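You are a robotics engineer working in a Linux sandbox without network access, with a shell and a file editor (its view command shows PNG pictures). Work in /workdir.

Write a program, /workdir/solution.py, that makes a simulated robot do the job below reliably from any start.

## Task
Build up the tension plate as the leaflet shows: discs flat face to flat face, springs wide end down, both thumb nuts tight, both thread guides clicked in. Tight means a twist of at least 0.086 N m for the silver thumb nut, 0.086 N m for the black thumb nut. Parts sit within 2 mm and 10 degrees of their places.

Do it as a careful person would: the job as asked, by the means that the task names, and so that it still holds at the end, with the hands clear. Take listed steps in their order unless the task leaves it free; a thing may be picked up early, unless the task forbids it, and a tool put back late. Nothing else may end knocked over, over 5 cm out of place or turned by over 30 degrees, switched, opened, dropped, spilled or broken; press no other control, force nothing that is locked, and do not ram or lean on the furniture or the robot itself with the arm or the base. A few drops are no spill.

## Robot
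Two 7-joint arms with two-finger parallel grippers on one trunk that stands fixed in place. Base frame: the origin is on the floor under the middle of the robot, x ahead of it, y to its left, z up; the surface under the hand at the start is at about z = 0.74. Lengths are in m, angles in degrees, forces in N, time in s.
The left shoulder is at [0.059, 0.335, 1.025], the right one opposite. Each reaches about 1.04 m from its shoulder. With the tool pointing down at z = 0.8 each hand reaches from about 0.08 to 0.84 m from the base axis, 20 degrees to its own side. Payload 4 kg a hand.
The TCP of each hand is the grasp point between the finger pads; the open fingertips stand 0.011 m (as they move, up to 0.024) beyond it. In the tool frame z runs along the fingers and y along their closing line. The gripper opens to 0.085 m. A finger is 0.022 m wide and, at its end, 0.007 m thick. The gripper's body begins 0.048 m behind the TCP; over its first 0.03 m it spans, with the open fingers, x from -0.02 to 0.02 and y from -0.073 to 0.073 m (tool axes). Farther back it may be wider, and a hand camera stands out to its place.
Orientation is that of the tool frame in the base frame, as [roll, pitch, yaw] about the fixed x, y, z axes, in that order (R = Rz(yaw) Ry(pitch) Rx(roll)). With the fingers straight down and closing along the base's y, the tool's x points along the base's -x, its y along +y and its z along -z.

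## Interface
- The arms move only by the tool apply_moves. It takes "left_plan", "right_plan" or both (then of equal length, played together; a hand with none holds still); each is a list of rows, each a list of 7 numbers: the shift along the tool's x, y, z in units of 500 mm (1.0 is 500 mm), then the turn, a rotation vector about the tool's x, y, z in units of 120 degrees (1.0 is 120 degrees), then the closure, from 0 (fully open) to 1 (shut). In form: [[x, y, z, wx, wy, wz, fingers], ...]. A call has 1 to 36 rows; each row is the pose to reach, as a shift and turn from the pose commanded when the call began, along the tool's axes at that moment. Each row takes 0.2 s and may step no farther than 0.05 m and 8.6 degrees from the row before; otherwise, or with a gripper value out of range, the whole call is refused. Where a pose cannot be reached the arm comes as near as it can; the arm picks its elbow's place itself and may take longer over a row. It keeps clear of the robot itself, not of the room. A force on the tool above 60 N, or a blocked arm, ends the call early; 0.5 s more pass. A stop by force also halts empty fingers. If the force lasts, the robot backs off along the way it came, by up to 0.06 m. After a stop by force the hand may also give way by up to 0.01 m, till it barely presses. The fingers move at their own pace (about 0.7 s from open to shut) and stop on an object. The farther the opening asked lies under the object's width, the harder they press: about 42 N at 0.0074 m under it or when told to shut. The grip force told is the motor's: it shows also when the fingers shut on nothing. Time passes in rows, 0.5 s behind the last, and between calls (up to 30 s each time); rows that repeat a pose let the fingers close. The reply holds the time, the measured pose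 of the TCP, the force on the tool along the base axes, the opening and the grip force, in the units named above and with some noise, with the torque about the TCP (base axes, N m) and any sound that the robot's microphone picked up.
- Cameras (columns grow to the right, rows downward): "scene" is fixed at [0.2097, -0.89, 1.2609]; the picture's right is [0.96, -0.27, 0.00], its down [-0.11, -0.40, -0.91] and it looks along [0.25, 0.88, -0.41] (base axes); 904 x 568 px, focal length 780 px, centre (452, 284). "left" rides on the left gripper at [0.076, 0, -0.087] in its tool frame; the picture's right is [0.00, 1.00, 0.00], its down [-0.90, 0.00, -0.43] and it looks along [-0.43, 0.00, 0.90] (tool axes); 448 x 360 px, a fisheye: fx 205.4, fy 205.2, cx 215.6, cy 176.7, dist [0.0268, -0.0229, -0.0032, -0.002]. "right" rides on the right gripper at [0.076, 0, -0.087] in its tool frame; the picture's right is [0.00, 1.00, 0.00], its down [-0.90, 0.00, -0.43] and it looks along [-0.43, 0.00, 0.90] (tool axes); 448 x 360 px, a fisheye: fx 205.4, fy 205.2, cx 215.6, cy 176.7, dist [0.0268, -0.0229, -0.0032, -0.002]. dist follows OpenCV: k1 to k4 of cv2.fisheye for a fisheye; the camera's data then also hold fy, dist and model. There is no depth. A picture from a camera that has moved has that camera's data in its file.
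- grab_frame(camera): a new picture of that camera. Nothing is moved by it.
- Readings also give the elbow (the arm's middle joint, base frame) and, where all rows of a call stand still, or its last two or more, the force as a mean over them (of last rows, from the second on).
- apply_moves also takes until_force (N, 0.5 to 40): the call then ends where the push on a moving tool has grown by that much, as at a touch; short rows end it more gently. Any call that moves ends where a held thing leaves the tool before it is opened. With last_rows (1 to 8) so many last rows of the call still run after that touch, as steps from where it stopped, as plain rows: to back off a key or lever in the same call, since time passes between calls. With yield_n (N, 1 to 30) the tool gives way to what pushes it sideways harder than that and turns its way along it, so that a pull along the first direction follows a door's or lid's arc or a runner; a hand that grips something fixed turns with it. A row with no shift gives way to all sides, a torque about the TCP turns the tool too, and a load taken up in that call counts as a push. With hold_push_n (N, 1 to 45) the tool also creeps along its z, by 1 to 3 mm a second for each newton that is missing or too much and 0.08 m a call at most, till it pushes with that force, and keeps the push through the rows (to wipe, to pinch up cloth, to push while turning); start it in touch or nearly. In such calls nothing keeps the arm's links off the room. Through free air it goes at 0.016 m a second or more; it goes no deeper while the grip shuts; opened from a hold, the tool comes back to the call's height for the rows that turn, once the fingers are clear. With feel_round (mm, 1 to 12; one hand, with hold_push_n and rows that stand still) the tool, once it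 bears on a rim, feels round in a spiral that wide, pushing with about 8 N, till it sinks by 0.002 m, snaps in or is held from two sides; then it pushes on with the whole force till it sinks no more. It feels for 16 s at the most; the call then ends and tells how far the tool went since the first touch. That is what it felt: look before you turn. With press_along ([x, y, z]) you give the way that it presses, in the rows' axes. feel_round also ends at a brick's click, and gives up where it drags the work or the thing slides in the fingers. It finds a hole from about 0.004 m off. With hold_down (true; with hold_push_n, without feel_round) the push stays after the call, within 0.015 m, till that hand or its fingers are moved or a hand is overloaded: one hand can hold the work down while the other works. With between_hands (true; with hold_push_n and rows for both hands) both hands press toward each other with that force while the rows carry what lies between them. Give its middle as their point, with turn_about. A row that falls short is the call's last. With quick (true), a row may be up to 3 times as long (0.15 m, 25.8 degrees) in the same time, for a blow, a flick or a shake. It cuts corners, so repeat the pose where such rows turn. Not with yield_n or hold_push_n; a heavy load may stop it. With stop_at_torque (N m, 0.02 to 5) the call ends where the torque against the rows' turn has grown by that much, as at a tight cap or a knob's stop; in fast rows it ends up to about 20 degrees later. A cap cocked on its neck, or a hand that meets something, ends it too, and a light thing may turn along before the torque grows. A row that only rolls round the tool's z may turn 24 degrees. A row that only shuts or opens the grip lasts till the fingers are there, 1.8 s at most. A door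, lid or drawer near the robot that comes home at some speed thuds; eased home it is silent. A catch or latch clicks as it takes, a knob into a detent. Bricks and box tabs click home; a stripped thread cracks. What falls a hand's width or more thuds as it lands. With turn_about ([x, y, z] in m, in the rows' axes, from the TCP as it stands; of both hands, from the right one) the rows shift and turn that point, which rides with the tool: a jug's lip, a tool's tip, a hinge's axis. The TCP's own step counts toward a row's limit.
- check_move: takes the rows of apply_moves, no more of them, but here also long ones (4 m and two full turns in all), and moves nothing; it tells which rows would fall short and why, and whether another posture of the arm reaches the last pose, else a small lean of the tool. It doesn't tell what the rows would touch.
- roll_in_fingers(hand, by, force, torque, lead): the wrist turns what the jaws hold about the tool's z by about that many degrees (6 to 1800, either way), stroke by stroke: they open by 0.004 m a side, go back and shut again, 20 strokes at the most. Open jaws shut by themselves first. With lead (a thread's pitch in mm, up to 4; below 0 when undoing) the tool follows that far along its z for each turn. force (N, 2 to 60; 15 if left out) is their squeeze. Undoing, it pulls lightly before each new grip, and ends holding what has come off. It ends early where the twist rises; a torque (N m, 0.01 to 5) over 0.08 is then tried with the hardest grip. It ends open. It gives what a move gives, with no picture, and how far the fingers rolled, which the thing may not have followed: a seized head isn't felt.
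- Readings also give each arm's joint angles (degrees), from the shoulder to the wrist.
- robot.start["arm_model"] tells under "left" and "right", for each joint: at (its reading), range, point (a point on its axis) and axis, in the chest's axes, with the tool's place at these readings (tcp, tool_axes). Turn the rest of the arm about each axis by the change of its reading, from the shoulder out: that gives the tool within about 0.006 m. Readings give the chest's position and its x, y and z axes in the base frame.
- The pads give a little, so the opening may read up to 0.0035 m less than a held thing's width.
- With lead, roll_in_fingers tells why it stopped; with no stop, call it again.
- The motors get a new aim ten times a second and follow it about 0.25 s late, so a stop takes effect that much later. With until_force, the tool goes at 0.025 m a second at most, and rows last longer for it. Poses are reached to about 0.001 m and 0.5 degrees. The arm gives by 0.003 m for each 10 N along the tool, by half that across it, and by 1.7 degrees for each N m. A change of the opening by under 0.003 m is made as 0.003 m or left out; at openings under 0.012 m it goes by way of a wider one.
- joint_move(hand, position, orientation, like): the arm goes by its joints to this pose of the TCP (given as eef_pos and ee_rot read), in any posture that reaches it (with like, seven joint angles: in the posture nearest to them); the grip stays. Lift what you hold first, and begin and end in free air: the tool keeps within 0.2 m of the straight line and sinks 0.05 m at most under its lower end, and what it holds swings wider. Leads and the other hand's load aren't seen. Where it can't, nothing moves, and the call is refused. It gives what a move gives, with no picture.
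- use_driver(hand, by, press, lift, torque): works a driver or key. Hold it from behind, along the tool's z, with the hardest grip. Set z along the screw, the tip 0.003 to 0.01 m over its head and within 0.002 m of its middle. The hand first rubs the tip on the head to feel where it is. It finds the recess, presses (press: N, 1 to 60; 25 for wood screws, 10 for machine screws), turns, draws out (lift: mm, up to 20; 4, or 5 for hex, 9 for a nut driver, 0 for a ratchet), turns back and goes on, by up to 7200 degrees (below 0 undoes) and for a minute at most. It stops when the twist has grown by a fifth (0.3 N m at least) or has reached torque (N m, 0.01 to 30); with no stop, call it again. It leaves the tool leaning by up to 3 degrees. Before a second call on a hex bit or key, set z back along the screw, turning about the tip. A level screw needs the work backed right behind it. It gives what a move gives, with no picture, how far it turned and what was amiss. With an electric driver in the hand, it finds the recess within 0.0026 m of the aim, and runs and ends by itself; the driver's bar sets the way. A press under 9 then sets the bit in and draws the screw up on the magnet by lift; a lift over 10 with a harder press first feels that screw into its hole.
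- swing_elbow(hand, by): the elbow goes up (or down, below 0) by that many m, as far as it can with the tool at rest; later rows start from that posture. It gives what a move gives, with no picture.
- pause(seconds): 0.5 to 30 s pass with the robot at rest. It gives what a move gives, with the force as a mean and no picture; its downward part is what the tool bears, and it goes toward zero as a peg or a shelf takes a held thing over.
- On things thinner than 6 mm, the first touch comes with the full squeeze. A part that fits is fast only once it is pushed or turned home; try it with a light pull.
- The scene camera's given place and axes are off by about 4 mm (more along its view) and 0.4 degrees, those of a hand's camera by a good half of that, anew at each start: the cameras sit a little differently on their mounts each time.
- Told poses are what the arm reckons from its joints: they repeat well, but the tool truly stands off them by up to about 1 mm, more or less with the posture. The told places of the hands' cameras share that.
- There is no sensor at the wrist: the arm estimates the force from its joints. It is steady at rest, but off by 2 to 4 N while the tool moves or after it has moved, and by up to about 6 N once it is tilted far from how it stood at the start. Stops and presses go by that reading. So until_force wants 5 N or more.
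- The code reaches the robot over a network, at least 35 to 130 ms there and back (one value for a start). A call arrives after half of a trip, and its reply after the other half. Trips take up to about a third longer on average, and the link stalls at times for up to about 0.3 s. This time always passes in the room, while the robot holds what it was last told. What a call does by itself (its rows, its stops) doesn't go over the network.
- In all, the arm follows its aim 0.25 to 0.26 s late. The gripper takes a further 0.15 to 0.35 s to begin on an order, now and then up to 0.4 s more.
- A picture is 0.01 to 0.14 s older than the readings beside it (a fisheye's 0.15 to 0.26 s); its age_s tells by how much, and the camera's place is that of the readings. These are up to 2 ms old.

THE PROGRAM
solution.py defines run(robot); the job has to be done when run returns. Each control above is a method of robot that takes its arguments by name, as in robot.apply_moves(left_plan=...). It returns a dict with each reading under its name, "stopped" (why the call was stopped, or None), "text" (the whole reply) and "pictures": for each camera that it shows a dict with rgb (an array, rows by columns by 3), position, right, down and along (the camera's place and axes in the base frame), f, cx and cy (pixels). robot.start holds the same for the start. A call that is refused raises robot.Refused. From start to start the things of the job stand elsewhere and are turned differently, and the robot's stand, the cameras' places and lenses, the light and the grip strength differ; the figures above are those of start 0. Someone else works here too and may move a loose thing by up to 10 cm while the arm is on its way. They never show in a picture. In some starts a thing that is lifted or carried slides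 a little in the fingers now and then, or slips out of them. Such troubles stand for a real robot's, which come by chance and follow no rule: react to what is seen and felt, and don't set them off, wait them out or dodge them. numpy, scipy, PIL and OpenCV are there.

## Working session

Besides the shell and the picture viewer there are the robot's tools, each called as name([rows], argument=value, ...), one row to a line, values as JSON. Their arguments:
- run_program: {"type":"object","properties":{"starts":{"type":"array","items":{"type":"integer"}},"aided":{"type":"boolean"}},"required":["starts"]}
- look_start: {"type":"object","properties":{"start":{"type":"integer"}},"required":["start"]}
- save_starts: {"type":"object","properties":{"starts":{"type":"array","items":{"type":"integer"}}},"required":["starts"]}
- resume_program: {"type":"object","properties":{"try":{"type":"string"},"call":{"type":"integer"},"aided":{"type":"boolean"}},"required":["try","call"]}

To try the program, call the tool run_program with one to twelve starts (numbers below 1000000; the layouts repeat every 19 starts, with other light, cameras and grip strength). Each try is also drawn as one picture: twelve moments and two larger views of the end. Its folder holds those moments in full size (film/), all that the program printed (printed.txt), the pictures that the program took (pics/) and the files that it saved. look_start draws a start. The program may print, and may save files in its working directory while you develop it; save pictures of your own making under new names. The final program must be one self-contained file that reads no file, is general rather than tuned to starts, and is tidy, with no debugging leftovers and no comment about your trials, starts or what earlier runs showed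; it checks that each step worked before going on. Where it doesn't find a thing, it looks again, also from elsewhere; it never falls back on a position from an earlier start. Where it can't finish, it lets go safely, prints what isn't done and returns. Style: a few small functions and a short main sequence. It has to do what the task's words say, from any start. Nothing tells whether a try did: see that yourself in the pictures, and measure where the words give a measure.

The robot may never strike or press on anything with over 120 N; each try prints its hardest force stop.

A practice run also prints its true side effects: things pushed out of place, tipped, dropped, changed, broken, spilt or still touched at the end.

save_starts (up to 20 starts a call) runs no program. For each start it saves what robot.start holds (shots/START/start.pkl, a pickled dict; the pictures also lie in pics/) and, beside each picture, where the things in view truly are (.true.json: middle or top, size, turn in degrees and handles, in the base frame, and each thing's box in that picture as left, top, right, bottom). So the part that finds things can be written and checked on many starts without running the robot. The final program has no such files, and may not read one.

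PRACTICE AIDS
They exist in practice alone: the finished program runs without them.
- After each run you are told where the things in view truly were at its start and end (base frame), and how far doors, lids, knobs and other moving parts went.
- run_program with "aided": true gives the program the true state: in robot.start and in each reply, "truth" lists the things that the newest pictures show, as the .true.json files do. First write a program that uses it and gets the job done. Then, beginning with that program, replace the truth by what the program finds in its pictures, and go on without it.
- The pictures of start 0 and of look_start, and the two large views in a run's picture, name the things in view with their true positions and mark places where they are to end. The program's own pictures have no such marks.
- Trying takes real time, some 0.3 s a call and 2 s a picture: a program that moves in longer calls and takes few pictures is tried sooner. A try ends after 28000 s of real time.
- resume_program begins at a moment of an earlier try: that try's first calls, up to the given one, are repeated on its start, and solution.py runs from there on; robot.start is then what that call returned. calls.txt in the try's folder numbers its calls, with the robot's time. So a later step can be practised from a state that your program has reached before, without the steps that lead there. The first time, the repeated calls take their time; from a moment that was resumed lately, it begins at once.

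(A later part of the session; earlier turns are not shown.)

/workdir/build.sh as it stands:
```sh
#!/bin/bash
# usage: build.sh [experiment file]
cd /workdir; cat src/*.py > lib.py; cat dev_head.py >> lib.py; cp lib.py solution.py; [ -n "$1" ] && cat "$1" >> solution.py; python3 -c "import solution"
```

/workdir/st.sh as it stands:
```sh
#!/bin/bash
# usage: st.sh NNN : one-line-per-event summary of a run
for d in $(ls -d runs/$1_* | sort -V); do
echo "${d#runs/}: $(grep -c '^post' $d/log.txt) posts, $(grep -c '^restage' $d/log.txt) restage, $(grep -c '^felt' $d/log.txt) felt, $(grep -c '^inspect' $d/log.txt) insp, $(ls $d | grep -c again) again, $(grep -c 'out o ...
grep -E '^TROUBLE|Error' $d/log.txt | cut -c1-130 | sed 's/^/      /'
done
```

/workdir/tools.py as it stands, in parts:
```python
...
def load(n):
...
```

run_program(starts=[1000,1001,1002,1003,1004,1005,1006,1007,1008,1009,1010,1011])

```text
start 1000: the program ran to its end; ended at 1573 s after 651 calls; force stops 0; side effects: none; picture: runs/042_start1000/film.png
truly, at the start (base frame, m): white felt washer middle [0.389, 0.302, 0.762], turned 99.0 degrees; small tension disc middle [0.398, 0.247, 0.759], turned 99.0 degrees; small tension disc middle [0.407, 0.192, 0.762], turned 99.0 degrees; small spring seat middle [0.416, 0.136, 0.762], turned 99.0 degrees; small beehive spring middle [0.453, 0.381, 0.747], turned -39.0 degrees; blue spacer barrel middle [0.358, -0.185, 0.745], turned -169.0 degrees; red felt washer middle [0.47, -0.22, 0.762], turned 92.0 degrees; large tension disc middle [0.472, -0.276, 0.759], turned 92.0 degrees; large tension disc middle [0.473, -0.332, 0.762], turned 92.0 degrees; large spring seat middle [0.475, -0.388, 0.762], turned 92.0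 degrees; large beehive spring middle [0.514, -0.161, 0.749], turned 2.0 degrees; silver thumb nut middle [0.404, -0.144, 0.748], turned 35.0 degrees; thread guide middle [0.397, -0.097, 0.747], turned -15.0 degrees; black thumb nut middle [0.362, -0.287, 0.748], turned 168.0 degrees; thread guide middle [0.389, -0.374, 0.747], turned -101.0 degrees; leaflet middle [0.664, -0.047, 0.887], turned -85.0 degrees
truly, at the end (base frame, m): small tension disc middle [0.53, -0.017, 0.778], turned 98.0 degrees; small tension disc middle [0.53, -0.017, 0.783], turned 98.0 degrees; small spring seat middle [0.53, -0.017, 0.785], turned 109.0 degrees; small beehive spring middle [0.53, -0.016, 0.794], turned -39.0 degrees; blue spacer barrel middle [0.53, -0.083, 0.779], turned -168.0 degrees; large tension disc middle [0.53, -0.083, 0.788], turned 91.0 degrees; large tension disc middle [0.53, -0.083, 0.793], turned 91.0 degrees; large spring seat middle [0.53, -0.083, 0.795], turned 91.0 degrees; large beehive spring middle [0.53, -0.083, 0.806], turned 3.0 degrees; silver thumb nut middle [0.53, -0.017, 0.809], turned 86.0 degrees; thread guide middle [0.53, -0.132, 0.779], turned -87.0 degrees; black thumb nut middle [0.53, -0.083, 0.823], turned -40.0 degrees; thread guide middle [0.53, 0.032, 0.779], turned 78.0 degrees; peg board middle [0.502, -0.303, 0.752], turned -88.0 degrees; peg board middle [0.432, 0.224, 0.752], turned -81.0 degrees

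start 1001: the program ran to its end; ended at 1590 s after 656 calls; force stops 0; side effects: none; picture: runs/042_start1001/film.png
truly, at the start (base frame, m): white felt washer middle [0.468, 0.28, 0.762], turned 69.0 degrees; small tension disc middle [0.448, 0.228, 0.759], turned 69.0 degrees; small tension disc middle [0.428, 0.175, 0.762], turned 69.0 degrees; small spring seat middle [0.408, 0.123, 0.762], turned 69.0 degrees; small beehive spring middle [0.379, -0.064, 0.747], turned -148.0 degrees; blue spacer barrel middle [0.615, -0.435, 0.745], turned 128.0 degrees; red felt washer middle [0.445, -0.216, 0.762], turned 90.0 degrees; large tension disc middle [0.445, -0.272, 0.759], turned 90.0 degrees; large tension disc middle [0.445, -0.328, 0.762], turned 90.0 degrees; large spring seat middle [0.445, -0.384, 0.762], turned 90.0 degrees; large beehive spring middle [0.447, -0.097, 0.749], turned 43.0 degrees; silver thumb nut middle [0.429, -0.004, 0.748], turned 108.0 degrees; thread guide middle [0.631, 0.377, 0.747], turned 150.0 degrees; black thumb nut middle [0.599, -0.294, 0.748], turned -3.0 degrees; thread guide middle [0.341, 0.046, 0.747], turned 117.0 degrees; peg board middle [0.466, 0.191, 0.752], turned -111.0 degrees
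truly, at the end (base frame, m): small tension disc middle [0.53, -0.017, 0.778], turned 68.0 degrees; small tension disc middle [0.53, -0.017, 0.783], turned 68.0 degrees; small spring seat middle [0.53, -0.017, 0.785], turned 68.0 degrees; small beehive spring middle [0.53, -0.017, 0.794], turned -170.0 degrees; blue spacer barrel middle [0.53, -0.083, 0.779], turned 127.0 degrees; large tension disc middle [0.53, -0.083, 0.788], turned 90.0 degrees; large tension disc middle [0.53, -0.083, 0.793], turned 90.0 degrees; large spring seat middle [0.53, -0.083, 0.795], turned 90.0 degrees; large beehive spring middle [0.53, -0.083, 0.806], turned 41.0 degrees; silver thumb nut middle [0.53, -0.017, 0.809], turned 104.0 degrees; thread guide middle [0.53, -0.132, 0.779], turned -112.0 degrees; black thumb nut middle [0.53, -0.083, 0.823], turned -32.0 degrees; thread guide middle [0.53, 0.032, 0.779], turned 89.0 degrees; peg board middle [0.475, -0.3, 0.752], turned -90.0 degrees; peg board middle [0.466, 0.191, 0.752], turned -111.0 degrees

start 1002: the program ran to its end; ended at 1846 s after 806 calls; force stops 0; side effects: none; picture: runs/042_start1002/film.png
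truly, at the start (base frame, m): white felt washer middle [0.376, 0.394, 0.762], turned 90.0 degrees; small tension disc middle [0.377, 0.338, 0.759], turned 90.0 degrees; small tension disc middle [0.377, 0.282, 0.762], turned 90.0 degrees; small spring seat middle [0.377, 0.226, 0.762], turned 90.0 degrees; small beehive spring middle [0.283, 0.284, 0.747], turned 144.0 degrees; blue spacer barrel middle [0.328, -0.01, 0.745], turned -65.0 degrees; red felt washer middle [0.299, -0.144, 0.762], turned 104.0 degrees; large tension disc middle [0.313, -0.199, 0.759], turned 104.0 degrees; large tension disc middle [0.327, -0.253, 0.762], turned 104.0 degrees; large spring seat middle [0.341, -0.307, 0.762], turned 104.0 degrees; large beehive spring middle [0.416, -0.37, 0.749], turned -7.0 degrees; silver thumb nut middle [0.443, 0.168, 0.748], turned -109.0 degrees; thread guide middle [0.357, 0.097, 0.747], turned 100.0 degrees; black thumb nut middle [0.337, 0.164, 0.748], turned 141.0 degrees; thread guide middle [0.3, 0.045, 0.747], turned 10.0 degrees; leaflet middle [0.556, 0.061, 0.887], turned -90.0 degrees
truly, at the end (base frame, m): small tension disc middle [0.43, 0.083, 0.778], turned 89.0 degrees; small tension disc middle [0.43, 0.083, 0.783], turned 89.0 degrees; small spring seat middle [0.43, 0.083, 0.785], turned 89.0 degrees; small beehive spring middle [0.43, 0.083, 0.794], turned 150.0 degrees; blue spacer barrel middle [0.43, 0.016, 0.779], turned -66.0 degrees; large tension disc middle [0.43, 0.017, 0.788], turned 103.0 degrees; large tension disc middle [0.43, 0.017, 0.793], turned 103.0 degrees; large spring seat middle [0.43, 0.017, 0.795], turned 102.0 degrees; large beehive spring middle [0.43, 0.017, 0.806], turned -7.0 degrees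; silver thumb nut middle [0.43, 0.083, 0.809], turned -148.0 degrees; thread guide middle [0.43, 0.132, 0.779], turned -10.0 degrees; black thumb nut middle [0.43, 0.017, 0.823], turned -124.0 degrees; thread guide middle [0.43, -0.032, 0.779], turned -91.0 degrees; peg board middle [0.406, 0.31, 0.752], turned -90.0 degrees; peg board middle [0.349, -0.218, 0.752], turned -76.0 degrees; leaflet middle [0.556, 0.061, 0.887], turned -90.0 degrees

start 1003: the program ran to its end; ended at 1823 s after 746 calls; force stops 0; side effects: none; picture: runs/042_start1003/film.png
truly, at the start (base frame, m): white felt washer middle [0.448, 0.221, 0.762], turned 88.0 degrees; small tension disc middle [0.447, 0.165, 0.759], turned 88.0 degrees; small tension disc middle [0.445, 0.109, 0.762], turned 88.0 degrees; small spring seat middle [0.444, 0.053, 0.762], turned 88.0 degrees; small beehive spring middle [0.354, -0.044, 0.747], turned 122.0 degrees; blue spacer barrel middle [0.431, -0.108, 0.745], turned -143.0 degrees; red felt washer middle [0.46, -0.249, 0.762], turned 95.0 degrees; large tension disc middle [0.464, -0.304, 0.759], turned 95.0 degrees; large tension disc middle [0.469, -0.36, 0.762], turned 95.0 degrees; large spring seat middle [0.473, -0.416, 0.762], turned 95.0 degrees; large beehive spring middle [0.566, -0.162, 0.757], turned 1.0 degrees; silver thumb nut middle [0.573, -0.04, 0.756], turned 172.0 degrees; thread guide middle [0.56, 0.295, 0.747], turned -92.0 degrees; black thumb nut middle [0.596, -0.488, 0.748], turned 91.0 degrees; thread guide middle [0.407, -0.48, 0.747], turned -23.0 degrees; leaflet middle [0.669, -0.045, 0.887], turned -92.0 degrees
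truly, at the end (base frame, m): small tension disc middle [0.53, -0.067, 0.778], turned 90.0 degrees; small tension disc middle [0.529, -0.067, 0.783], turned 90.0 degrees; small spring seat middle [0.529, -0.067, 0.785], turned 80.0 degrees; small beehive spring middle [0.529, -0.067, 0.794], turned 111.0 degrees; blue spacer barrel middle [0.529, -0.133, 0.779], turned -158.0 degrees; large tension disc middle [0.53, -0.133, 0.788], turned 90.0 degrees; large tension disc middle [0.531, -0.133, 0.793], turned 90.0 degrees; large spring seat middle [0.53, -0.133, 0.795], turned 96.0 degrees; large beehive spring middle [0.53, -0.133, 0.806], turned -86.0 degrees; silver thumb nut middle [0.53, -0.067, 0.809], turned -102.0 degrees; thread guide middle [0.53, -0.018, 0.779], turned 89.0 degrees; black thumb nut middle [0.53, -0.133, 0.823], turned -109.0 degrees; thread guide middle [0.53, -0.182, 0.779], turned -86.0 degrees; peg board middle [0.496, -0.33, 0.752], turned -85.0 degrees; peg board middle [0.476, 0.137, 0.752], turned -92.0 degrees

start 1004: the program ran to its end; ended at 1761 s after 725 calls; force stops 0; side effects: none; picture: runs/042_start1004/film.png
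truly, at the start (base frame, m): white felt washer middle [0.328, 0.3, 0.762], turned 100.0 degrees; small tension disc middle [0.338, 0.245, 0.759], turned 100.0 degrees; small tension disc middle [0.347, 0.19, 0.762], turned 100.0 degrees; small spring seat middle [0.357, 0.135, 0.762], turned 100.0 degrees; small beehive spring middle [0.498, 0.076, 0.747], turned 77.0 degrees; blue spacer barrel middle [0.55, -0.306, 0.745], turned 15.0 degrees; red felt washer middle [0.368, -0.266, 0.762], turned 106.0 degrees; large tension disc middle [0.384, -0.32, 0.759], turned 106.0 degrees; large tension disc middle [0.399, -0.374, 0.762], turned 106.0 degrees; large spring seat middle [0.414, -0.428, 0.762], turned 106.0 degrees; large beehive spring middle [0.331, -0.041, 0.749], turned 29.0 degrees; silver thumb nut middle [0.582, 0.213, 0.748], turned 10.0 degrees; thread guide middle [0.436, -0.18, 0.747], turned 50.0 degrees; black thumb nut middle [0.413, 0.034, 0.748], turned -42.0 degrees; thread guide middle [0.295, 0.019, 0.747], turned -129.0 degrees; peg board middle [0.42, -0.339, 0.752], turned -74.0 degrees
truly, at the end (base frame, m): small tension disc middle [0.481, -0.017, 0.778], turned 99.0 degrees; small tension disc middle [0.48, -0.017, 0.783], turned 96.0 degrees; small spring seat middle [0.48, -0.017, 0.785], turned 114.0 degrees; small beehive spring middle [0.479, -0.017, 0.794], turned 80.0 degrees; blue spacer barrel middle [0.479, -0.083, 0.779], turned 23.0 degrees; large tension disc middle [0.48, -0.083, 0.788], turned 106.0 degrees; large tension disc middle [0.48, -0.083, 0.793], turned 106.0 degrees; large spring seat middle [0.479, -0.083, 0.795], turned 112.0 degrees; large beehive spring middle [0.48, -0.083, 0.806], turned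 22.0 degrees; silver thumb nut middle [0.48, -0.017, 0.809], turned -173.0 degrees; thread guide middle [0.48, -0.132, 0.779], turned -90.0 degrees; black thumb nut middle [0.48, -0.083, 0.823], turned 23.0 degrees; thread guide middle [0.48, 0.032, 0.779], turned 113.0 degrees; peg board middle [0.42, -0.339, 0.752], turned -74.0 degrees; peg board middle [0.371, 0.223, 0.752], turned -80.0 degrees

start 1005: the program ran to its end; ended at 1768 s after 761 calls; force stops 0; side effects: none; picture: runs/042_start1005/film.png
truly, at the start (base frame, m): white felt washer middle [0.448, 0.374, 0.762], turned 97.0 degrees; small tension disc middle [0.454, 0.318, 0.759], turned 97.0 degrees; small tension disc middle [0.461, 0.262, 0.762], turned 97.0 degrees; small spring seat middle [0.468, 0.207, 0.762], turned 97.0 degrees; small beehive spring middle [0.624, 0.245, 0.747], turned -161.0 degrees; blue spacer barrel middle [0.531, -0.218, 0.745], turned 4.0 degrees; red felt washer middle [0.363, -0.093, 0.762], turned 94.0 degrees; large tension disc middle [0.367, -0.149, 0.759], turned 94.0 degrees; large tension disc middle [0.371, -0.204, 0.762], turned 94.0 degrees; large spring seat middle [0.375, -0.26, 0.762], turned 94.0 degrees; large beehive spring middle [0.578, 0.132, 0.749], turned 123.0 degrees; silver thumb nut middle [0.472, 0.072, 0.75], turned 88.0 degrees; thread guide middle [0.502, 0.144, 0.747], turned 52.0 degrees; black thumb nut middle [0.532, -0.296, 0.748], turned -71.0 degrees; thread guide middle [0.543, -0.138, 0.747], turned 60.0 degrees; peg board middle [0.399, -0.174, 0.752], turned -86.0 degrees
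truly, at the end (base frame, m): small tension disc middle [0.53, 0.034, 0.778], turned 91.0 degrees; small tension disc middle [0.53, 0.034, 0.783], turned 93.0 degrees; small spring seat middle [0.53, 0.033, 0.785], turned 107.0 degrees; small beehive spring middle [0.53, 0.034, 0.794], turned -81.0 degrees; blue spacer barrel middle [0.529, -0.033, 0.779], turned 5.0 degrees; large tension disc middle [0.53, -0.033, 0.788], turned 89.0 degrees; large tension disc middle [0.53, -0.033, 0.793], turned 89.0 degrees; large spring seat middle [0.529, -0.033, 0.795], turned 96.0 degrees; large beehive spring middle [0.529, -0.032, 0.806], turned -177.0 degrees; silver thumb nut middle [0.53, 0.033, 0.809], turned -59.0 degrees; thread guide middle [0.53, 0.082, 0.779], turned 91.0 degrees; black thumb nut middle [0.53, -0.033, 0.823], turned 102.0 degrees; thread guide middle [0.53, -0.082, 0.779], turned -109.0 degrees; peg board middle [0.487, 0.294, 0.752], turned -83.0 degrees; peg board middle [0.399, -0.174, 0.752], turned -86.0 degrees

start 1006: the program ran to its end; ended at 1748 s after 756 calls; force stops 0; side effects: none; picture: runs/042_start1006/film.png
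truly, at the start (base frame, m): white felt washer middle [0.374, 0.306, 0.762], turned 80.0 degrees; small tension disc middle [0.365, 0.251, 0.759], turned 80.0 degrees; small tension disc middle [0.355, 0.196, 0.762], turned 80.0 degrees; small spring seat middle [0.346, 0.141, 0.762], turned 80.0 degrees; small beehive spring middle [0.366, 0.073, 0.747], turned 36.0 degrees; blue spacer barrel middle [0.304, -0.275, 0.745], turned -161.0 degrees; red felt washer middle [0.416, -0.246, 0.762], turned 79.0 degrees; large tension disc middle [0.406, -0.301, 0.759], turned 79.0 degrees; large tension disc middle [0.395, -0.356, 0.762], turned 79.0 degrees; large spring seat middle [0.384, -0.411, 0.762], turned 79.0 degrees; large beehive spring middle [0.308, -0.002, 0.749], turned -85.0 degrees; silver thumb nut middle [0.244, 0.049, 0.748], turned 65.0 degrees; thread guide middle [0.597, 0.218, 0.747], turned -131.0 degrees; black thumb nut middle [0.483, -0.01, 0.752], turned -100.0 degrees; thread guide middle [0.347, -0.081, 0.747], turned -27.0 degrees; peg board middle [0.39, 0.219, 0.752], turned -100.0 degrees
truly, at the end (base frame, m): small tension disc middle [0.429, -0.017, 0.778], turned 82.0 degrees; small tension disc middle [0.429, -0.017, 0.783], turned 82.0 degrees; small spring seat middle [0.429, -0.017, 0.785], turned 73.0 degrees; small beehive spring middle [0.43, -0.017, 0.794], turned 40.0 degrees; blue spacer barrel middle [0.43, -0.083, 0.779], turned -158.0 degrees; large tension disc middle [0.43, -0.083, 0.788], turned 80.0 degrees; large tension disc middle [0.43, -0.083, 0.793], turned 80.0 degrees; large spring seat middle [0.429, -0.083, 0.795], turned 73.0 degrees; large beehive spring middle [0.43, -0.083, 0.806], turned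 -85.0 degrees; silver thumb nut middle [0.43, -0.017, 0.809], turned 59.0 degrees; thread guide middle [0.43, 0.032, 0.779], turned 50.0 degrees; black thumb nut middle [0.43, -0.083, 0.823], turned -32.0 degrees; thread guide middle [0.43, -0.132, 0.779], turned -91.0 degrees; peg board middle [0.43, -0.335, 0.752], turned -101.0 degrees; peg board middle [0.39, 0.219, 0.752], turned -100.0 degrees

start 1007: the program ran to its end; ended at 1603 s after 662 calls; force stops 0; side effects: none; picture: runs/042_start1007/film.png
truly, at the start (base frame, m): white felt washer middle [0.369, 0.244, 0.762], turned 93.0 degrees; small tension disc middle [0.372, 0.188, 0.759], turned 93.0 degrees; small tension disc middle [0.375, 0.132, 0.762], turned 93.0 degrees; small spring seat middle [0.378, 0.077, 0.762], turned 93.0 degrees; small beehive spring middle [0.5, 0.238, 0.747], turned -151.0 degrees; blue spacer barrel middle [0.647, -0.376, 0.745], turned -175.0 degrees; red felt washer middle [0.369, -0.13, 0.762], turned 115.0 degrees; large tension disc middle [0.393, -0.181, 0.759], turned 115.0 degrees; large tension disc middle [0.416, -0.231, 0.762], turned 115.0 degrees; large spring seat middle [0.44, -0.282, 0.762], turned 115.0 degrees; large beehive spring middle [0.619, -0.293, 0.749], turned -65.0 degrees; silver thumb nut middle [0.562, 0.316, 0.748], turned -129.0 degrees; thread guide middle [0.611, 0.31, 0.747], turned -135.0 degrees; black thumb nut middle [0.565, -0.181, 0.748], turned 149.0 degrees; thread guide middle [0.567, -0.093, 0.755], turned -104.0 degrees; peg board middle [0.432, -0.193, 0.752], turned -65.0 degrees
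truly, at the end (base frame, m): small tension disc middle [0.53, -0.017, 0.778], turned 88.0 degrees; small tension disc middle [0.529, -0.017, 0.783], turned 89.0 degrees; small spring seat middle [0.529, -0.017, 0.785], turned 101.0 degrees; small beehive spring middle [0.53, -0.016, 0.794], turned -159.0 degrees; blue spacer barrel middle [0.53, -0.083, 0.779], turned -174.0 degrees; large tension disc middle [0.53, -0.083, 0.788], turned 114.0 degrees; large tension disc middle [0.53, -0.083, 0.793], turned 114.0 degrees; large spring seat middle [0.53, -0.083, 0.795], turned 112.0 degrees; large beehive spring middle [0.53, -0.083, 0.806], turned 98.0 degrees; silver thumb nut middle [0.53, -0.017, 0.809], turned -139.0 degrees; thread guide middle [0.53, 0.032, 0.779], turned 90.0 degrees; black thumb nut middle [0.53, -0.083, 0.823], turned -87.0 degrees; thread guide middle [0.53, -0.132, 0.779], turned -81.0 degrees; peg board middle [0.432, -0.193, 0.752], turned -65.0 degrees; peg board middle [0.403, 0.162, 0.752], turned -87.0 degrees

start 1008: the program ran to its end; ended at 1563 s after 634 calls; force stops 0; side effects: none; picture: runs/042_start1008/film.png
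truly, at the start (base frame, m): white felt washer middle [0.405, 0.416, 0.762], turned 101.0 degrees; small tension disc middle [0.416, 0.361, 0.759], turned 101.0 degrees; small tension disc middle [0.426, 0.306, 0.762], turned 101.0 degrees; small spring seat middle [0.436, 0.251, 0.762], turned 101.0 degrees; small beehive spring middle [0.33, 0.265, 0.747], turned -5.0 degrees; blue spacer barrel middle [0.384, 0.065, 0.745], turned 41.0 degrees; red felt washer middle [0.42, -0.11, 0.762], turned 92.0 degrees; large tension disc middle [0.422, -0.166, 0.759], turned 92.0 degrees; large tension disc middle [0.424, -0.222, 0.762], turned 92.0 degrees; large spring seat middle [0.426, -0.278, 0.762], turned 92.0 degrees; large beehive spring middle [0.599, -0.317, 0.749], turned -44.0 degrees; silver thumb nut middle [0.323, 0.054, 0.748], turned 60.0 degrees; thread guide middle [0.361, 0.132, 0.747], turned 104.0 degrees; black thumb nut middle [0.355, -0.211, 0.748], turned 108.0 degrees; thread guide middle [0.319, -0.069, 0.747], turned 7.0 degrees; leaflet middle [0.62, 0.048, 0.887], turned -86.0 degrees
truly, at the end (base frame, m): small tension disc middle [0.48, 0.083, 0.778], turned 98.0 degrees; small tension disc middle [0.48, 0.083, 0.783], turned 98.0 degrees; small spring seat middle [0.48, 0.083, 0.785], turned 104.0 degrees; small beehive spring middle [0.48, 0.083, 0.794], turned -6.0 degrees; blue spacer barrel middle [0.48, 0.016, 0.779], turned 40.0 degrees; large tension disc middle [0.48, 0.017, 0.788], turned 90.0 degrees; large tension disc middle [0.48, 0.017, 0.793], turned 90.0 degrees; large spring seat middle [0.48, 0.017, 0.795], turned 93.0 degrees; large beehive spring middle [0.481, 0.017, 0.806], turned -42.0 degrees; silver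 thumb nut middle [0.48, 0.083, 0.809], turned 63.0 degrees; thread guide middle [0.48, 0.132, 0.779], turned 84.0 degrees; black thumb nut middle [0.48, 0.017, 0.823], turned -80.0 degrees; thread guide middle [0.48, -0.032, 0.779], turned -91.0 degrees; peg board middle [0.45, 0.339, 0.752], turned -79.0 degrees; peg board middle [0.453, -0.193, 0.752], turned -88.0 degrees; orange heel lift middle [0.341, -0.76, 0.744], turned -84.0 degrees

start 1009: the program ran to its end; ended at 1521 s after 624 calls; force stops 0; side effects: none; picture: runs/042_start1009/film.png
truly, at the start (base frame, m): white felt washer middle [0.372, 0.318, 0.762], turned 80.0 degrees; small tension disc middle [0.362, 0.263, 0.759], turned 80.0 degrees; small tension disc middle [0.352, 0.208, 0.762], turned 80.0 degrees; small spring seat middle [0.343, 0.153, 0.762], turned 80.0 degrees; small beehive spring middle [0.502, 0.313, 0.747], turned -139.0 degrees; blue spacer barrel middle [0.382, -0.069, 0.745], turned -148.0 degrees; red felt washer middle [0.436, -0.174, 0.762], turned 93.0 degrees; large tension disc middle [0.44, -0.23, 0.759], turned 93.0 degrees; large tension disc middle [0.443, -0.286, 0.762], turned 93.0 degrees; large spring seat middle [0.446, -0.342, 0.762], turned 93.0 degrees; large beehive spring middle [0.375, -0.222, 0.749], turned 8.0 degrees; silver thumb nut middle [0.429, 0.443, 0.748], turned 150.0 degrees; thread guide middle [0.351, -0.02, 0.747], turned -155.0 degrees; black thumb nut middle [0.29, -0.162, 0.748], turned -104.0 degrees; thread guide middle [0.374, -0.149, 0.747], turned -4.0 degrees; leaflet middle [0.622, -0.055, 0.887], turned -90.0 degrees
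truly, at the end (base frame, m): small tension disc middle [0.48, 0.033, 0.778], turned 86.0 degrees; small tension disc middle [0.48, 0.033, 0.783], turned 86.0 degrees; small spring seat middle [0.48, 0.033, 0.785], turned 77.0 degrees; small beehive spring middle [0.481, 0.033, 0.794], turned -140.0 degrees; blue spacer barrel middle [0.481, -0.033, 0.779], turned -151.0 degrees; large tension disc middle [0.479, -0.033, 0.788], turned 89.0 degrees; large tension disc middle [0.479, -0.033, 0.793], turned 89.0 degrees; large spring seat middle [0.479, -0.033, 0.795], turned 89.0 degrees; large beehive spring middle [0.48, -0.033, 0.806], turned 9.0 degrees; silver thumb nut middle [0.48, 0.033, 0.809], turned 147.0 degrees; thread guide middle [0.48, -0.082, 0.779], turned -84.0 degrees; black thumb nut middle [0.48, -0.033, 0.823], turned 58.0 degrees; thread guide middle [0.48, 0.082, 0.779], turned 87.0 degrees; peg board middle [0.387, 0.23, 0.752], turned -100.0 degrees; peg board middle [0.471, -0.256, 0.752], turned -87.0 degrees

start 1010: the program ran to its end; ended at 1626 s after 655 calls; force stops 0; side effects: none; picture: runs/042_start1010/film.png
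truly, at the start (base frame, m): white felt washer middle [0.498, 0.333, 0.762], turned 86.0 degrees; small tension disc middle [0.493, 0.277, 0.759], turned 86.0 degrees; small tension disc middle [0.489, 0.222, 0.762], turned 86.0 degrees; small spring seat middle [0.485, 0.166, 0.762], turned 86.0 degrees; small beehive spring middle [0.343, 0.018, 0.747], turned -120.0 degrees; blue spacer barrel middle [0.373, -0.351, 0.745], turned -174.0 degrees; red felt washer middle [0.445, -0.216, 0.762], turned 90.0 degrees; large tension disc middle [0.445, -0.272, 0.759], turned 90.0 degrees; large tension disc middle [0.445, -0.328, 0.762], turned 90.0 degrees; large spring seat middle [0.445, -0.384, 0.762], turned 90.0 degrees; large beehive spring middle [0.667, -0.395, 0.749], turned -59.0 degrees; silver thumb nut middle [0.444, 0.054, 0.748], turned 157.0 degrees; thread guide middle [0.496, 0.025, 0.755], turned -91.0 degrees; black thumb nut middle [0.577, -0.255, 0.748], turned -160.0 degrees; thread guide middle [0.605, -0.471, 0.747], turned -177.0 degrees; peg board middle [0.475, -0.3, 0.752], turned -90.0 degrees
truly, at the end (base frame, m): small tension disc middle [0.53, -0.017, 0.778], turned 91.0 degrees; small tension disc middle [0.53, -0.017, 0.783], turned 91.0 degrees; small spring seat middle [0.53, -0.017, 0.785], turned 84.0 degrees; small beehive spring middle [0.531, -0.017, 0.794], turned -115.0 degrees; blue spacer barrel middle [0.53, -0.083, 0.779], turned -172.0 degrees; large tension disc middle [0.53, -0.083, 0.788], turned 87.0 degrees; large tension disc middle [0.53, -0.083, 0.793], turned 87.0 degrees; large spring seat middle [0.53, -0.083, 0.795], turned 98.0 degrees; large beehive spring middle [0.53, -0.082, 0.806], turned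 -120.0 degrees; silver thumb nut middle [0.53, -0.017, 0.809], turned 153.0 degrees; thread guide middle [0.53, 0.032, 0.779], turned 47.0 degrees; black thumb nut middle [0.53, -0.083, 0.823], turned 51.0 degrees; thread guide middle [0.53, -0.132, 0.779], turned -94.0 degrees; peg board middle [0.475, -0.3, 0.752], turned -90.0 degrees; peg board middle [0.521, 0.247, 0.752], turned -94.0 degrees

start 1011: the program ran to its end; ended at 1533 s after 626 calls; force stops 2, the hardest at 77 N; side effects: none; picture: runs/042_start1011/film.png
truly, at the start (base frame, m): white felt washer middle [0.442, 0.41, 0.762], turned 85.0 degrees; small tension disc middle [0.437, 0.354, 0.759], turned 85.0 degrees; small tension disc middle [0.433, 0.298, 0.762], turned 85.0 degrees; small spring seat middle [0.428, 0.242, 0.762], turned 85.0 degrees; small beehive spring middle [0.485, 0.242, 0.757], turned 144.0 degrees; blue spacer barrel middle [0.331, -0.241, 0.745], turned 135.0 degrees; red felt washer middle [0.395, -0.116, 0.762], turned 90.0 degrees; large tension disc middle [0.395, -0.172, 0.759], turned 90.0 degrees; large tension disc middle [0.395, -0.228, 0.762], turned 90.0 degrees; large spring seat middle [0.395, -0.284, 0.762], turned 90.0 degrees; large beehive spring middle [0.456, -0.391, 0.749], turned 8.0 degrees; silver thumb nut middle [0.366, 0.319, 0.748], turned -152.0 degrees; thread guide middle [0.516, 0.393, 0.756], turned -178.0 degrees; black thumb nut middle [0.52, -0.376, 0.748], turned 145.0 degrees; thread guide middle [0.353, -0.052, 0.747], turned 57.0 degrees; peg board middle [0.465, 0.323, 0.752], turned -95.0 degrees
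truly, at the end (base frame, m): small tension disc middle [0.48, 0.083, 0.778], turned 89.0 degrees; small tension disc middle [0.48, 0.083, 0.783], turned 89.0 degrees; small spring seat middle [0.48, 0.083, 0.785], turned 85.0 degrees; small beehive spring middle [0.48, 0.083, 0.794], turned 175.0 degrees; blue spacer barrel middle [0.48, 0.017, 0.779], turned 135.0 degrees; large tension disc middle [0.48, 0.017, 0.788], turned 90.0 degrees; large tension disc middle [0.48, 0.017, 0.793], turned 90.0 degrees; large spring seat middle [0.48, 0.017, 0.795], turned 90.0 degrees; large beehive spring middle [0.48, 0.017, 0.806], turned 11.0 degrees; silver thumb nut middle [0.48, 0.083, 0.809], turned -165.0 degrees; thread guide middle [0.48, 0.132, 0.779], turned -160.0 degrees; black thumb nut middle [0.48, 0.017, 0.823], turned -46.0 degrees; thread guide middle [0.48, -0.032, 0.779], turned -90.0 degrees; peg board middle [0.465, 0.323, 0.752], turned -95.0 degrees; peg board middle [0.425, -0.2, 0.752], turned -90.0 degrees; orange heel lift middle [0.341, -0.76, 0.744], turned -84.0 degrees
```

```bash
cd /workdir; ls runs/042_start1011 runs/042_start1011/film; cat runs/042_*/printed.txt; head -5 runs/042_start1011/calls.txt | cut -c1-300; grep -n -i -E "60 N|blocked|exceed|above|overload" runs/042_start1011/calls.txt | cut -c1-400 | head; cut -d' ' -f3- runs/042_start1011/calls.txt | grep -o "stopped.*" | sed -E 's/[0-9]+/N/g' | sort | uniq -c
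```

```text
runs/042_start1011:
calls.txt
film
film.png
pics
printed.txt
solution.py

runs/042_start1011/film:
00_0s.png
01_37s.png
02_89s.png
03_131s.png
04_223s.png
05_312s.png
06_483s.png
07_669s.png
08_829s.png
09_969s.png
10_1256s.png
11_1533s.png
1 3.4 s joint_move
2 4.5 s apply_moves
3 6.3 s joint_move
4 7.5 s apply_moves
5 7.5 s grab_frame
```

```bash
cd /workdir && python3 - <<'EOF'
L=[l.split() for l in open('runs/042_start1011/calls.txt')]
out=[];p=0
for n,t,_,k,*r in L[:40]:
    out.append(f"{n}:{k[:5]}{float(t)-p:.1f}"); p=float(t)
print(' '.join(out))
L=[l.split() for l in open('runs/042_start1009/calls.txt')]
out=[];p=0
for n,t,_,k,*r in L[:40]:
    out.append(f"{n}:{k[:5]}{float(t)-p:.1f}"); p=float(t)
print(' '.join(out))
EOF
./build.sh; ls runs/042_start1011/pics | wc -l
```

```text
1:joint3.4 2:apply1.1 3:joint1.8 4:apply1.2 5:grab_0.0 6:grab_0.1 7:apply2.5 8:joint1.5 9:apply3.2 10:grab_0.0 11:apply1.8 12:grab_0.0 13:apply2.0 14:grab_0.0 15:apply2.2 16:grab_0.0 17:apply2.8 18:grab_0.0 19:apply4.0 20:grab_0.0 21:apply2.8 22:grab_0.0 23:apply2.2 24:grab_0.1 25:apply4.0 26:grab_0.0 27:apply3.3 28:apply2.0 29:apply2.0 30:apply1.1 31:apply5.0 32:joint1.5 33:apply5.0 34:apply1.2 35:grab_0.0 36:apply2.2 37:grab_0.0 38:apply2.2 39:grab_0.1 40:apply2.1
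1:joint2.3 2:apply1.2 3:joint2.5 4:apply1.2 5:grab_0.1 6:grab_0.1 7:apply3.8 8:joint0.9 9:apply3.0 10:grab_0.1 11:apply1.8 12:grab_0.1 13:apply1.9 14:grab_0.1 15:apply2.2 16:grab_0.1 17:apply2.8 18:grab_0.0 19:apply4.0 20:grab_0.1 21:apply2.8 22:grab_0.1 23:apply2.2 24:grab_0.1 25:apply3.9 26:grab_0.1 27:apply3.1 28:apply2.1 29:apply2.0 30:apply1.2 31:apply5.9 32:joint2.1 33:apply4.7 34:apply1.2 35:grab_0.1 36:apply2.2 37:grab_0.1 38:apply2.1 39:grab_0.1 40:apply2.2
320
```

run_program(starts=[1011])

```text
start 1011: the program ran to its end; ended at 1704 s after 769 calls; force stops 0; side effects: none; picture: runs/043_start1011/film.png
truly, at the start (base frame, m): white felt washer middle [0.442, 0.41, 0.762], turned 85.0 degrees; small tension disc middle [0.437, 0.354, 0.759], turned 85.0 degrees; small tension disc middle [0.433, 0.298, 0.762], turned 85.0 degrees; small spring seat middle [0.428, 0.242, 0.762], turned 85.0 degrees; small beehive spring middle [0.485, 0.242, 0.757], turned 144.0 degrees; blue spacer barrel middle [0.331, -0.241, 0.745], turned 135.0 degrees; red felt washer middle [0.395, -0.116, 0.762], turned 90.0 degrees; large tension disc middle [0.395, -0.172, 0.759], turned 90.0 degrees; large tension disc middle [0.395, -0.228, 0.762], turned 90.0 degrees; large spring seat middle [0.395, -0.284, 0.762], turned 90.0 degrees; large beehive spring middle [0.456, -0.391, 0.749], turned 8.0 degrees; silver thumb nut middle [0.366, 0.319, 0.748], turned -152.0 degrees; thread guide middle [0.516, 0.393, 0.756], turned -178.0 degrees; black thumb nut middle [0.52, -0.376, 0.748], turned 145.0 degrees; thread guide middle [0.353, -0.052, 0.747], turned 57.0 degrees; peg board middle [0.465, 0.323, 0.752], turned -95.0 degrees
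truly, at the end (base frame, m): small tension disc middle [0.479, 0.083, 0.778], turned 84.0 degrees; small tension disc middle [0.48, 0.083, 0.783], turned 78.0 degrees; small spring seat middle [0.48, 0.083, 0.785], turned 78.0 degrees; small beehive spring middle [0.48, 0.084, 0.794], turned 169.0 degrees; blue spacer barrel middle [0.48, 0.017, 0.779], turned 128.0 degrees; large tension disc middle [0.48, 0.017, 0.788], turned 90.0 degrees; large tension disc middle [0.48, 0.017, 0.793], turned 89.0 degrees; large spring seat middle [0.48, 0.017, 0.795], turned 89.0 degrees; large beehive spring middle [0.48, 0.017, 0.806], turned 12.0 degrees; silver thumb nut middle [0.48, 0.083, 0.809], turned -178.0 degrees; thread guide middle [0.48, 0.132, 0.779], turned 100.0 degrees; black thumb nut middle [0.48, 0.017, 0.823], turned -42.0 degrees; thread guide middle [0.48, -0.032, 0.779], turned -89.0 degrees; peg board middle [0.464, 0.323, 0.752], turned -95.0 degrees; peg board middle [0.425, -0.2, 0.752], turned -90.0 degrees; orange heel lift middle [0.341, -0.76, 0.744], turned -84.0 degrees
```

```bash
cd /workdir && cp old/final_042.py solution.py; ./st.sh 043; python3 - <<'EOF'
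L=[l.split() for l in open('runs/042_start1011/calls.txt')]
out=[];p=0
for n,t,_,k,*r in L[31:]:
    d=float(t)-p; p=float(t)
    s={'grab_frame':'.','check_move':'c','joint_move':f' [{n}]J','apply_moves':f' {d:.1f}','roll_in_fingers':f' R{d:.0f}'}[k]+''.join(r)
    out.append(s)
print(''.join(out).replace(' [','\n['))
EOF
ls runs/042_start1011/pics | head -4; cat runs/042_start1011/pics/$(ls runs/042_start1011/pics | grep json | head -1) | head -c 600
```

```text
043_start1011: 16 posts, 0 restage, 2 felt, 17 insp, 2 again, 1 short, 0 thud, t=#769 t=1704 END cpu 56.49
      TROUBLE the left hand did not get there (out of reach)

[32]J 5.0 1.2. 2.2. 2.2. 2.1. 2.1. 2.1. 2.2. 2.2. 2.2. 2.2. 5.5
[55]J 3.4. 1.8. 2.0. 2.2. 2.8. 4.0. 2.8. 2.1. 3.9. 3.3 1.9 1.9 1.7 4.4
[79]J 4.5 1.2. 2.2. 2.2. 2.2. 2.2. 2.1. 2.1. 2.1. 2.1. 2.2. 18.9
[102]J 3.8. 2.2. 2.1. 5.6 1.1
[111]J 3.4. 5.7. 2.2. 1.8.c 1.9 3.2 1.2 2.7 1.8 2.1c 4.4 1.7 4.0 1.5 2.6 1.5 6.2 1.4. 2.2. 2.2. 2.9. 2.2. 2.2. 5.6
[148]J 3.5. 1.8. 2.1. 1.7.c 2.5 1.2 2.8 1.5 2.2c 5.7 1.7 2.0 1.1 2.4 3.7 1.6 3.5 1.7 1.6 6.2 1.3. 2.1. 2.2. 6.4
[182]J 3.3. 2.2. 2.1. 5.1
[190]J 3.4. 1.8. 2.2. 1.8.c 2.0 4.1 1.2 2.7 1.8 2.1c 5.4 1.7 1.5 17.9 2.0 2.6 4.0 1.5 3.5 1.8 3.7. 2.2. 2.2. 2.9. 2.2. 2.1. 5.5
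[230]J 3.4. 1.7. 2.1. 1.7.c 1.9 3.0 1.1 2.8 1.8 2.1c 4.5 1.8 1.6 7.9 1.6 2.5 1.6 6.2 1.3. 2.2. 2.2. 5.5
[262]J 3.4. 1.7. 2.2. 1.8.c 2.0 3.5 1.2 2.7 1.6 2.2c 3.7 1.8 3.3 2.0 2.5 1.6 6.2 1.3. 2.1. 2.2. 5.7 1.1
[294]J 3.3. 1.7. 2.2. 1.8.c 1.9 3.4 1.2 2.7 1.6 2.2c 4.0 1.7 3.2 1.6 2.5 1.6 5.9 1.4. 2.2. 2.2. 5.6 1.2
[326]J 3.4. 1.8. 2.1. 1.8.c 1.9 3.0 1.1 2.8 1.6 2.2c 4.2 1.7 2.4 6.1 1.4 2.3 1.6 6.3 1.4. 2.2. 2.1. 5.4
[358]J 3.3. 1.8. 2.2. 1.8.c 2.0 2.9 1.2 2.7 1.8 2.1c 4.0 1.7 3.0 1.6 2.5 1.6 6.3 1.4. 2.2. 2.2. 5.4
[389]J 3.4. 1.8. 2.2. 1.8.c 2.4 1.2 2.7 1.8 2.1c 4.4 1.7 1.6 3.2 1.5 2.6 1.5 6.0 1.4. 2.2. 2.2. 5.7 1.1
[421]J 3.4. 1.7. 2.1. 1.8.c 1.9 3.4 1.3 2.8 1.7 2.2c 4.5 1.9 2.9 1.6 2.6 1.5 6.0 1.3. 2.1. 2.2. 5.7 1.2
[453]J 3.3. 1.8. 2.0. 2.0.c 1.9 3.0 1.1 2.8 1.6 2.1c 3.8 1.7 2.8 1.5 2.6 1.6 6.1 1.4. 2.2. 2.1. 5.5
[484]J 3.4. 1.8. 2.2. 1.8.c 2.0 3.5 1.2 2.8 1.7 2.2c 3.7 1.8 1.9 17.2c 1.8 2.3. 2.3. 2.3. 2.5 4.4
[515]J 3.4. 1.8. 2.2. 1.8.c 2.5 1.2 2.7 1.8 2.1c 5.2 1.7 1.6 3.0 1.3 2.6 1.7 6.2 1.4. 2.2. 2.2. 5.7 1.2
[547]J 3.4. 1.8. 2.2. 1.8.c 1.8 1.1 2.8 1.7 2.2c 5.4 1.1 1.8 1.9 5.3 3.8 1.5 R67 1.5 R61 1.6 R42 1.1 2.4 1.2 5.9 5.4 1.1. 2.1. 2.1. 7.2 1.1
[588]J 4.3. 1.7. 2.1. 1.7.c 1.9 3.2 1.1 2.8 1.6 2.1c 4.2 1.7 2.0 16.9 3.7 1.4 R60 1.5 R60 1.5 R64 1.2 2.3 1.6 6.4. 2.2. 2.2. 7.2
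[626]J
000_left.json
000_left.png
000_right.json
000_right.png
{"position": [0.3626, 0.3213, 1.1349], "right": [-0.0001, 1.0, 0.0005], "down": [0.9022, -0.0001, 0.4314], "along": [0.4314, 0.0004, -0.9022], "f": 205.4, "cx": 215.6, "cy": 176.7, "fy": 205.2, "dist": [0.0268, -0.0229, -0.0032, -0.002], "model": "fisheye", "age_s": 0.215}
```

```bash
cd /workdir && python3 - <<'EOF'
import glob,json,cv2,numpy as np
L=[l.split() for l in open('runs/042_start1011/calls.txt')]
G=[int(l[0]) for l in L if l[3]=='grab_frame']
F=sorted(glob.glob('runs/042_start1011/pics/*.png'))
print(len(G),len(F),F[:6])
F=F[len(F)-len(G):]
ims=[]
for n,f in zip(G,F):
    if 476<n<518 or 96<n<108:
        j=json.load(open(f[:-3]+'json')); print(n,f[-14:],j['position'],np.round(j['along'],2))
        if n in(492,508,510,512): ims.append(cv2.imread(f))
cv2.imwrite('/tmp/o.png',np.vstack([np.hstack(ims[:2]),np.hstack(ims[2:])]))
EOF
```

```text
157 160 ['runs/042_start1011/pics/000_left.png', 'runs/042_start1011/pics/000_right.png', 'runs/042_start1011/pics/000_scene.png', 'runs/042_start1011/pics/006_right.png', 'runs/042_start1011/pics/007_left.png', 'runs/042_start1011/pics/012_right.png']
98 s/119_left.png [0.35, 0.0761, 0.9755] [ 0.    0.43 -0.9 ]
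100 s/122_left.png [0.3492, -0.064, 0.9753] [ 0.    0.43 -0.9 ]
104 /127_right.png [0.348, 0.0403, 0.8634] [ 0.81 -0.14 -0.57]
106 /129_right.png [0.3691, 0.0939, 0.8788] [ 0.68 -0.47 -0.57]
478 s/531_left.png [0.3479, 0.0618, 0.8605] [ 0.81  0.14 -0.57]
480 s/533_left.png [0.3739, 0.0108, 0.8956] [ 0.68  0.47 -0.57]
482 s/535_left.png [0.4125, -0.031, 0.8609] [ 0.41  0.71 -0.57]
486 s/539_left.png [0.4849, 0.2433, 0.876] [ 0.    0.42 -0.91]
488 s/541_left.png [0.4354, 0.277, 0.8751] [ 0.    0.43 -0.9 ]
490 s/543_left.png [0.4847, 0.1678, 0.8751] [ 0.    0.43 -0.9 ]
492 s/545_left.png [0.4201, 0.1984, 0.8748] [ 0.    0.43 -0.9 ]
508 s/562_left.png [0.472, 0.0054, 0.91] [ 0.07  0.45 -0.89]
510 s/564_left.png [0.474, 0.0029, 0.9085] [ 0.05  0.47 -0.88]
512 s/566_left.png [0.4762, 0.0004, 0.9069] [ 0.03  0.49 -0.87]
517 /571_right.png [0.4544, -0.3904, 0.8773] [ 0.   -0.43 -0.9 ]
```

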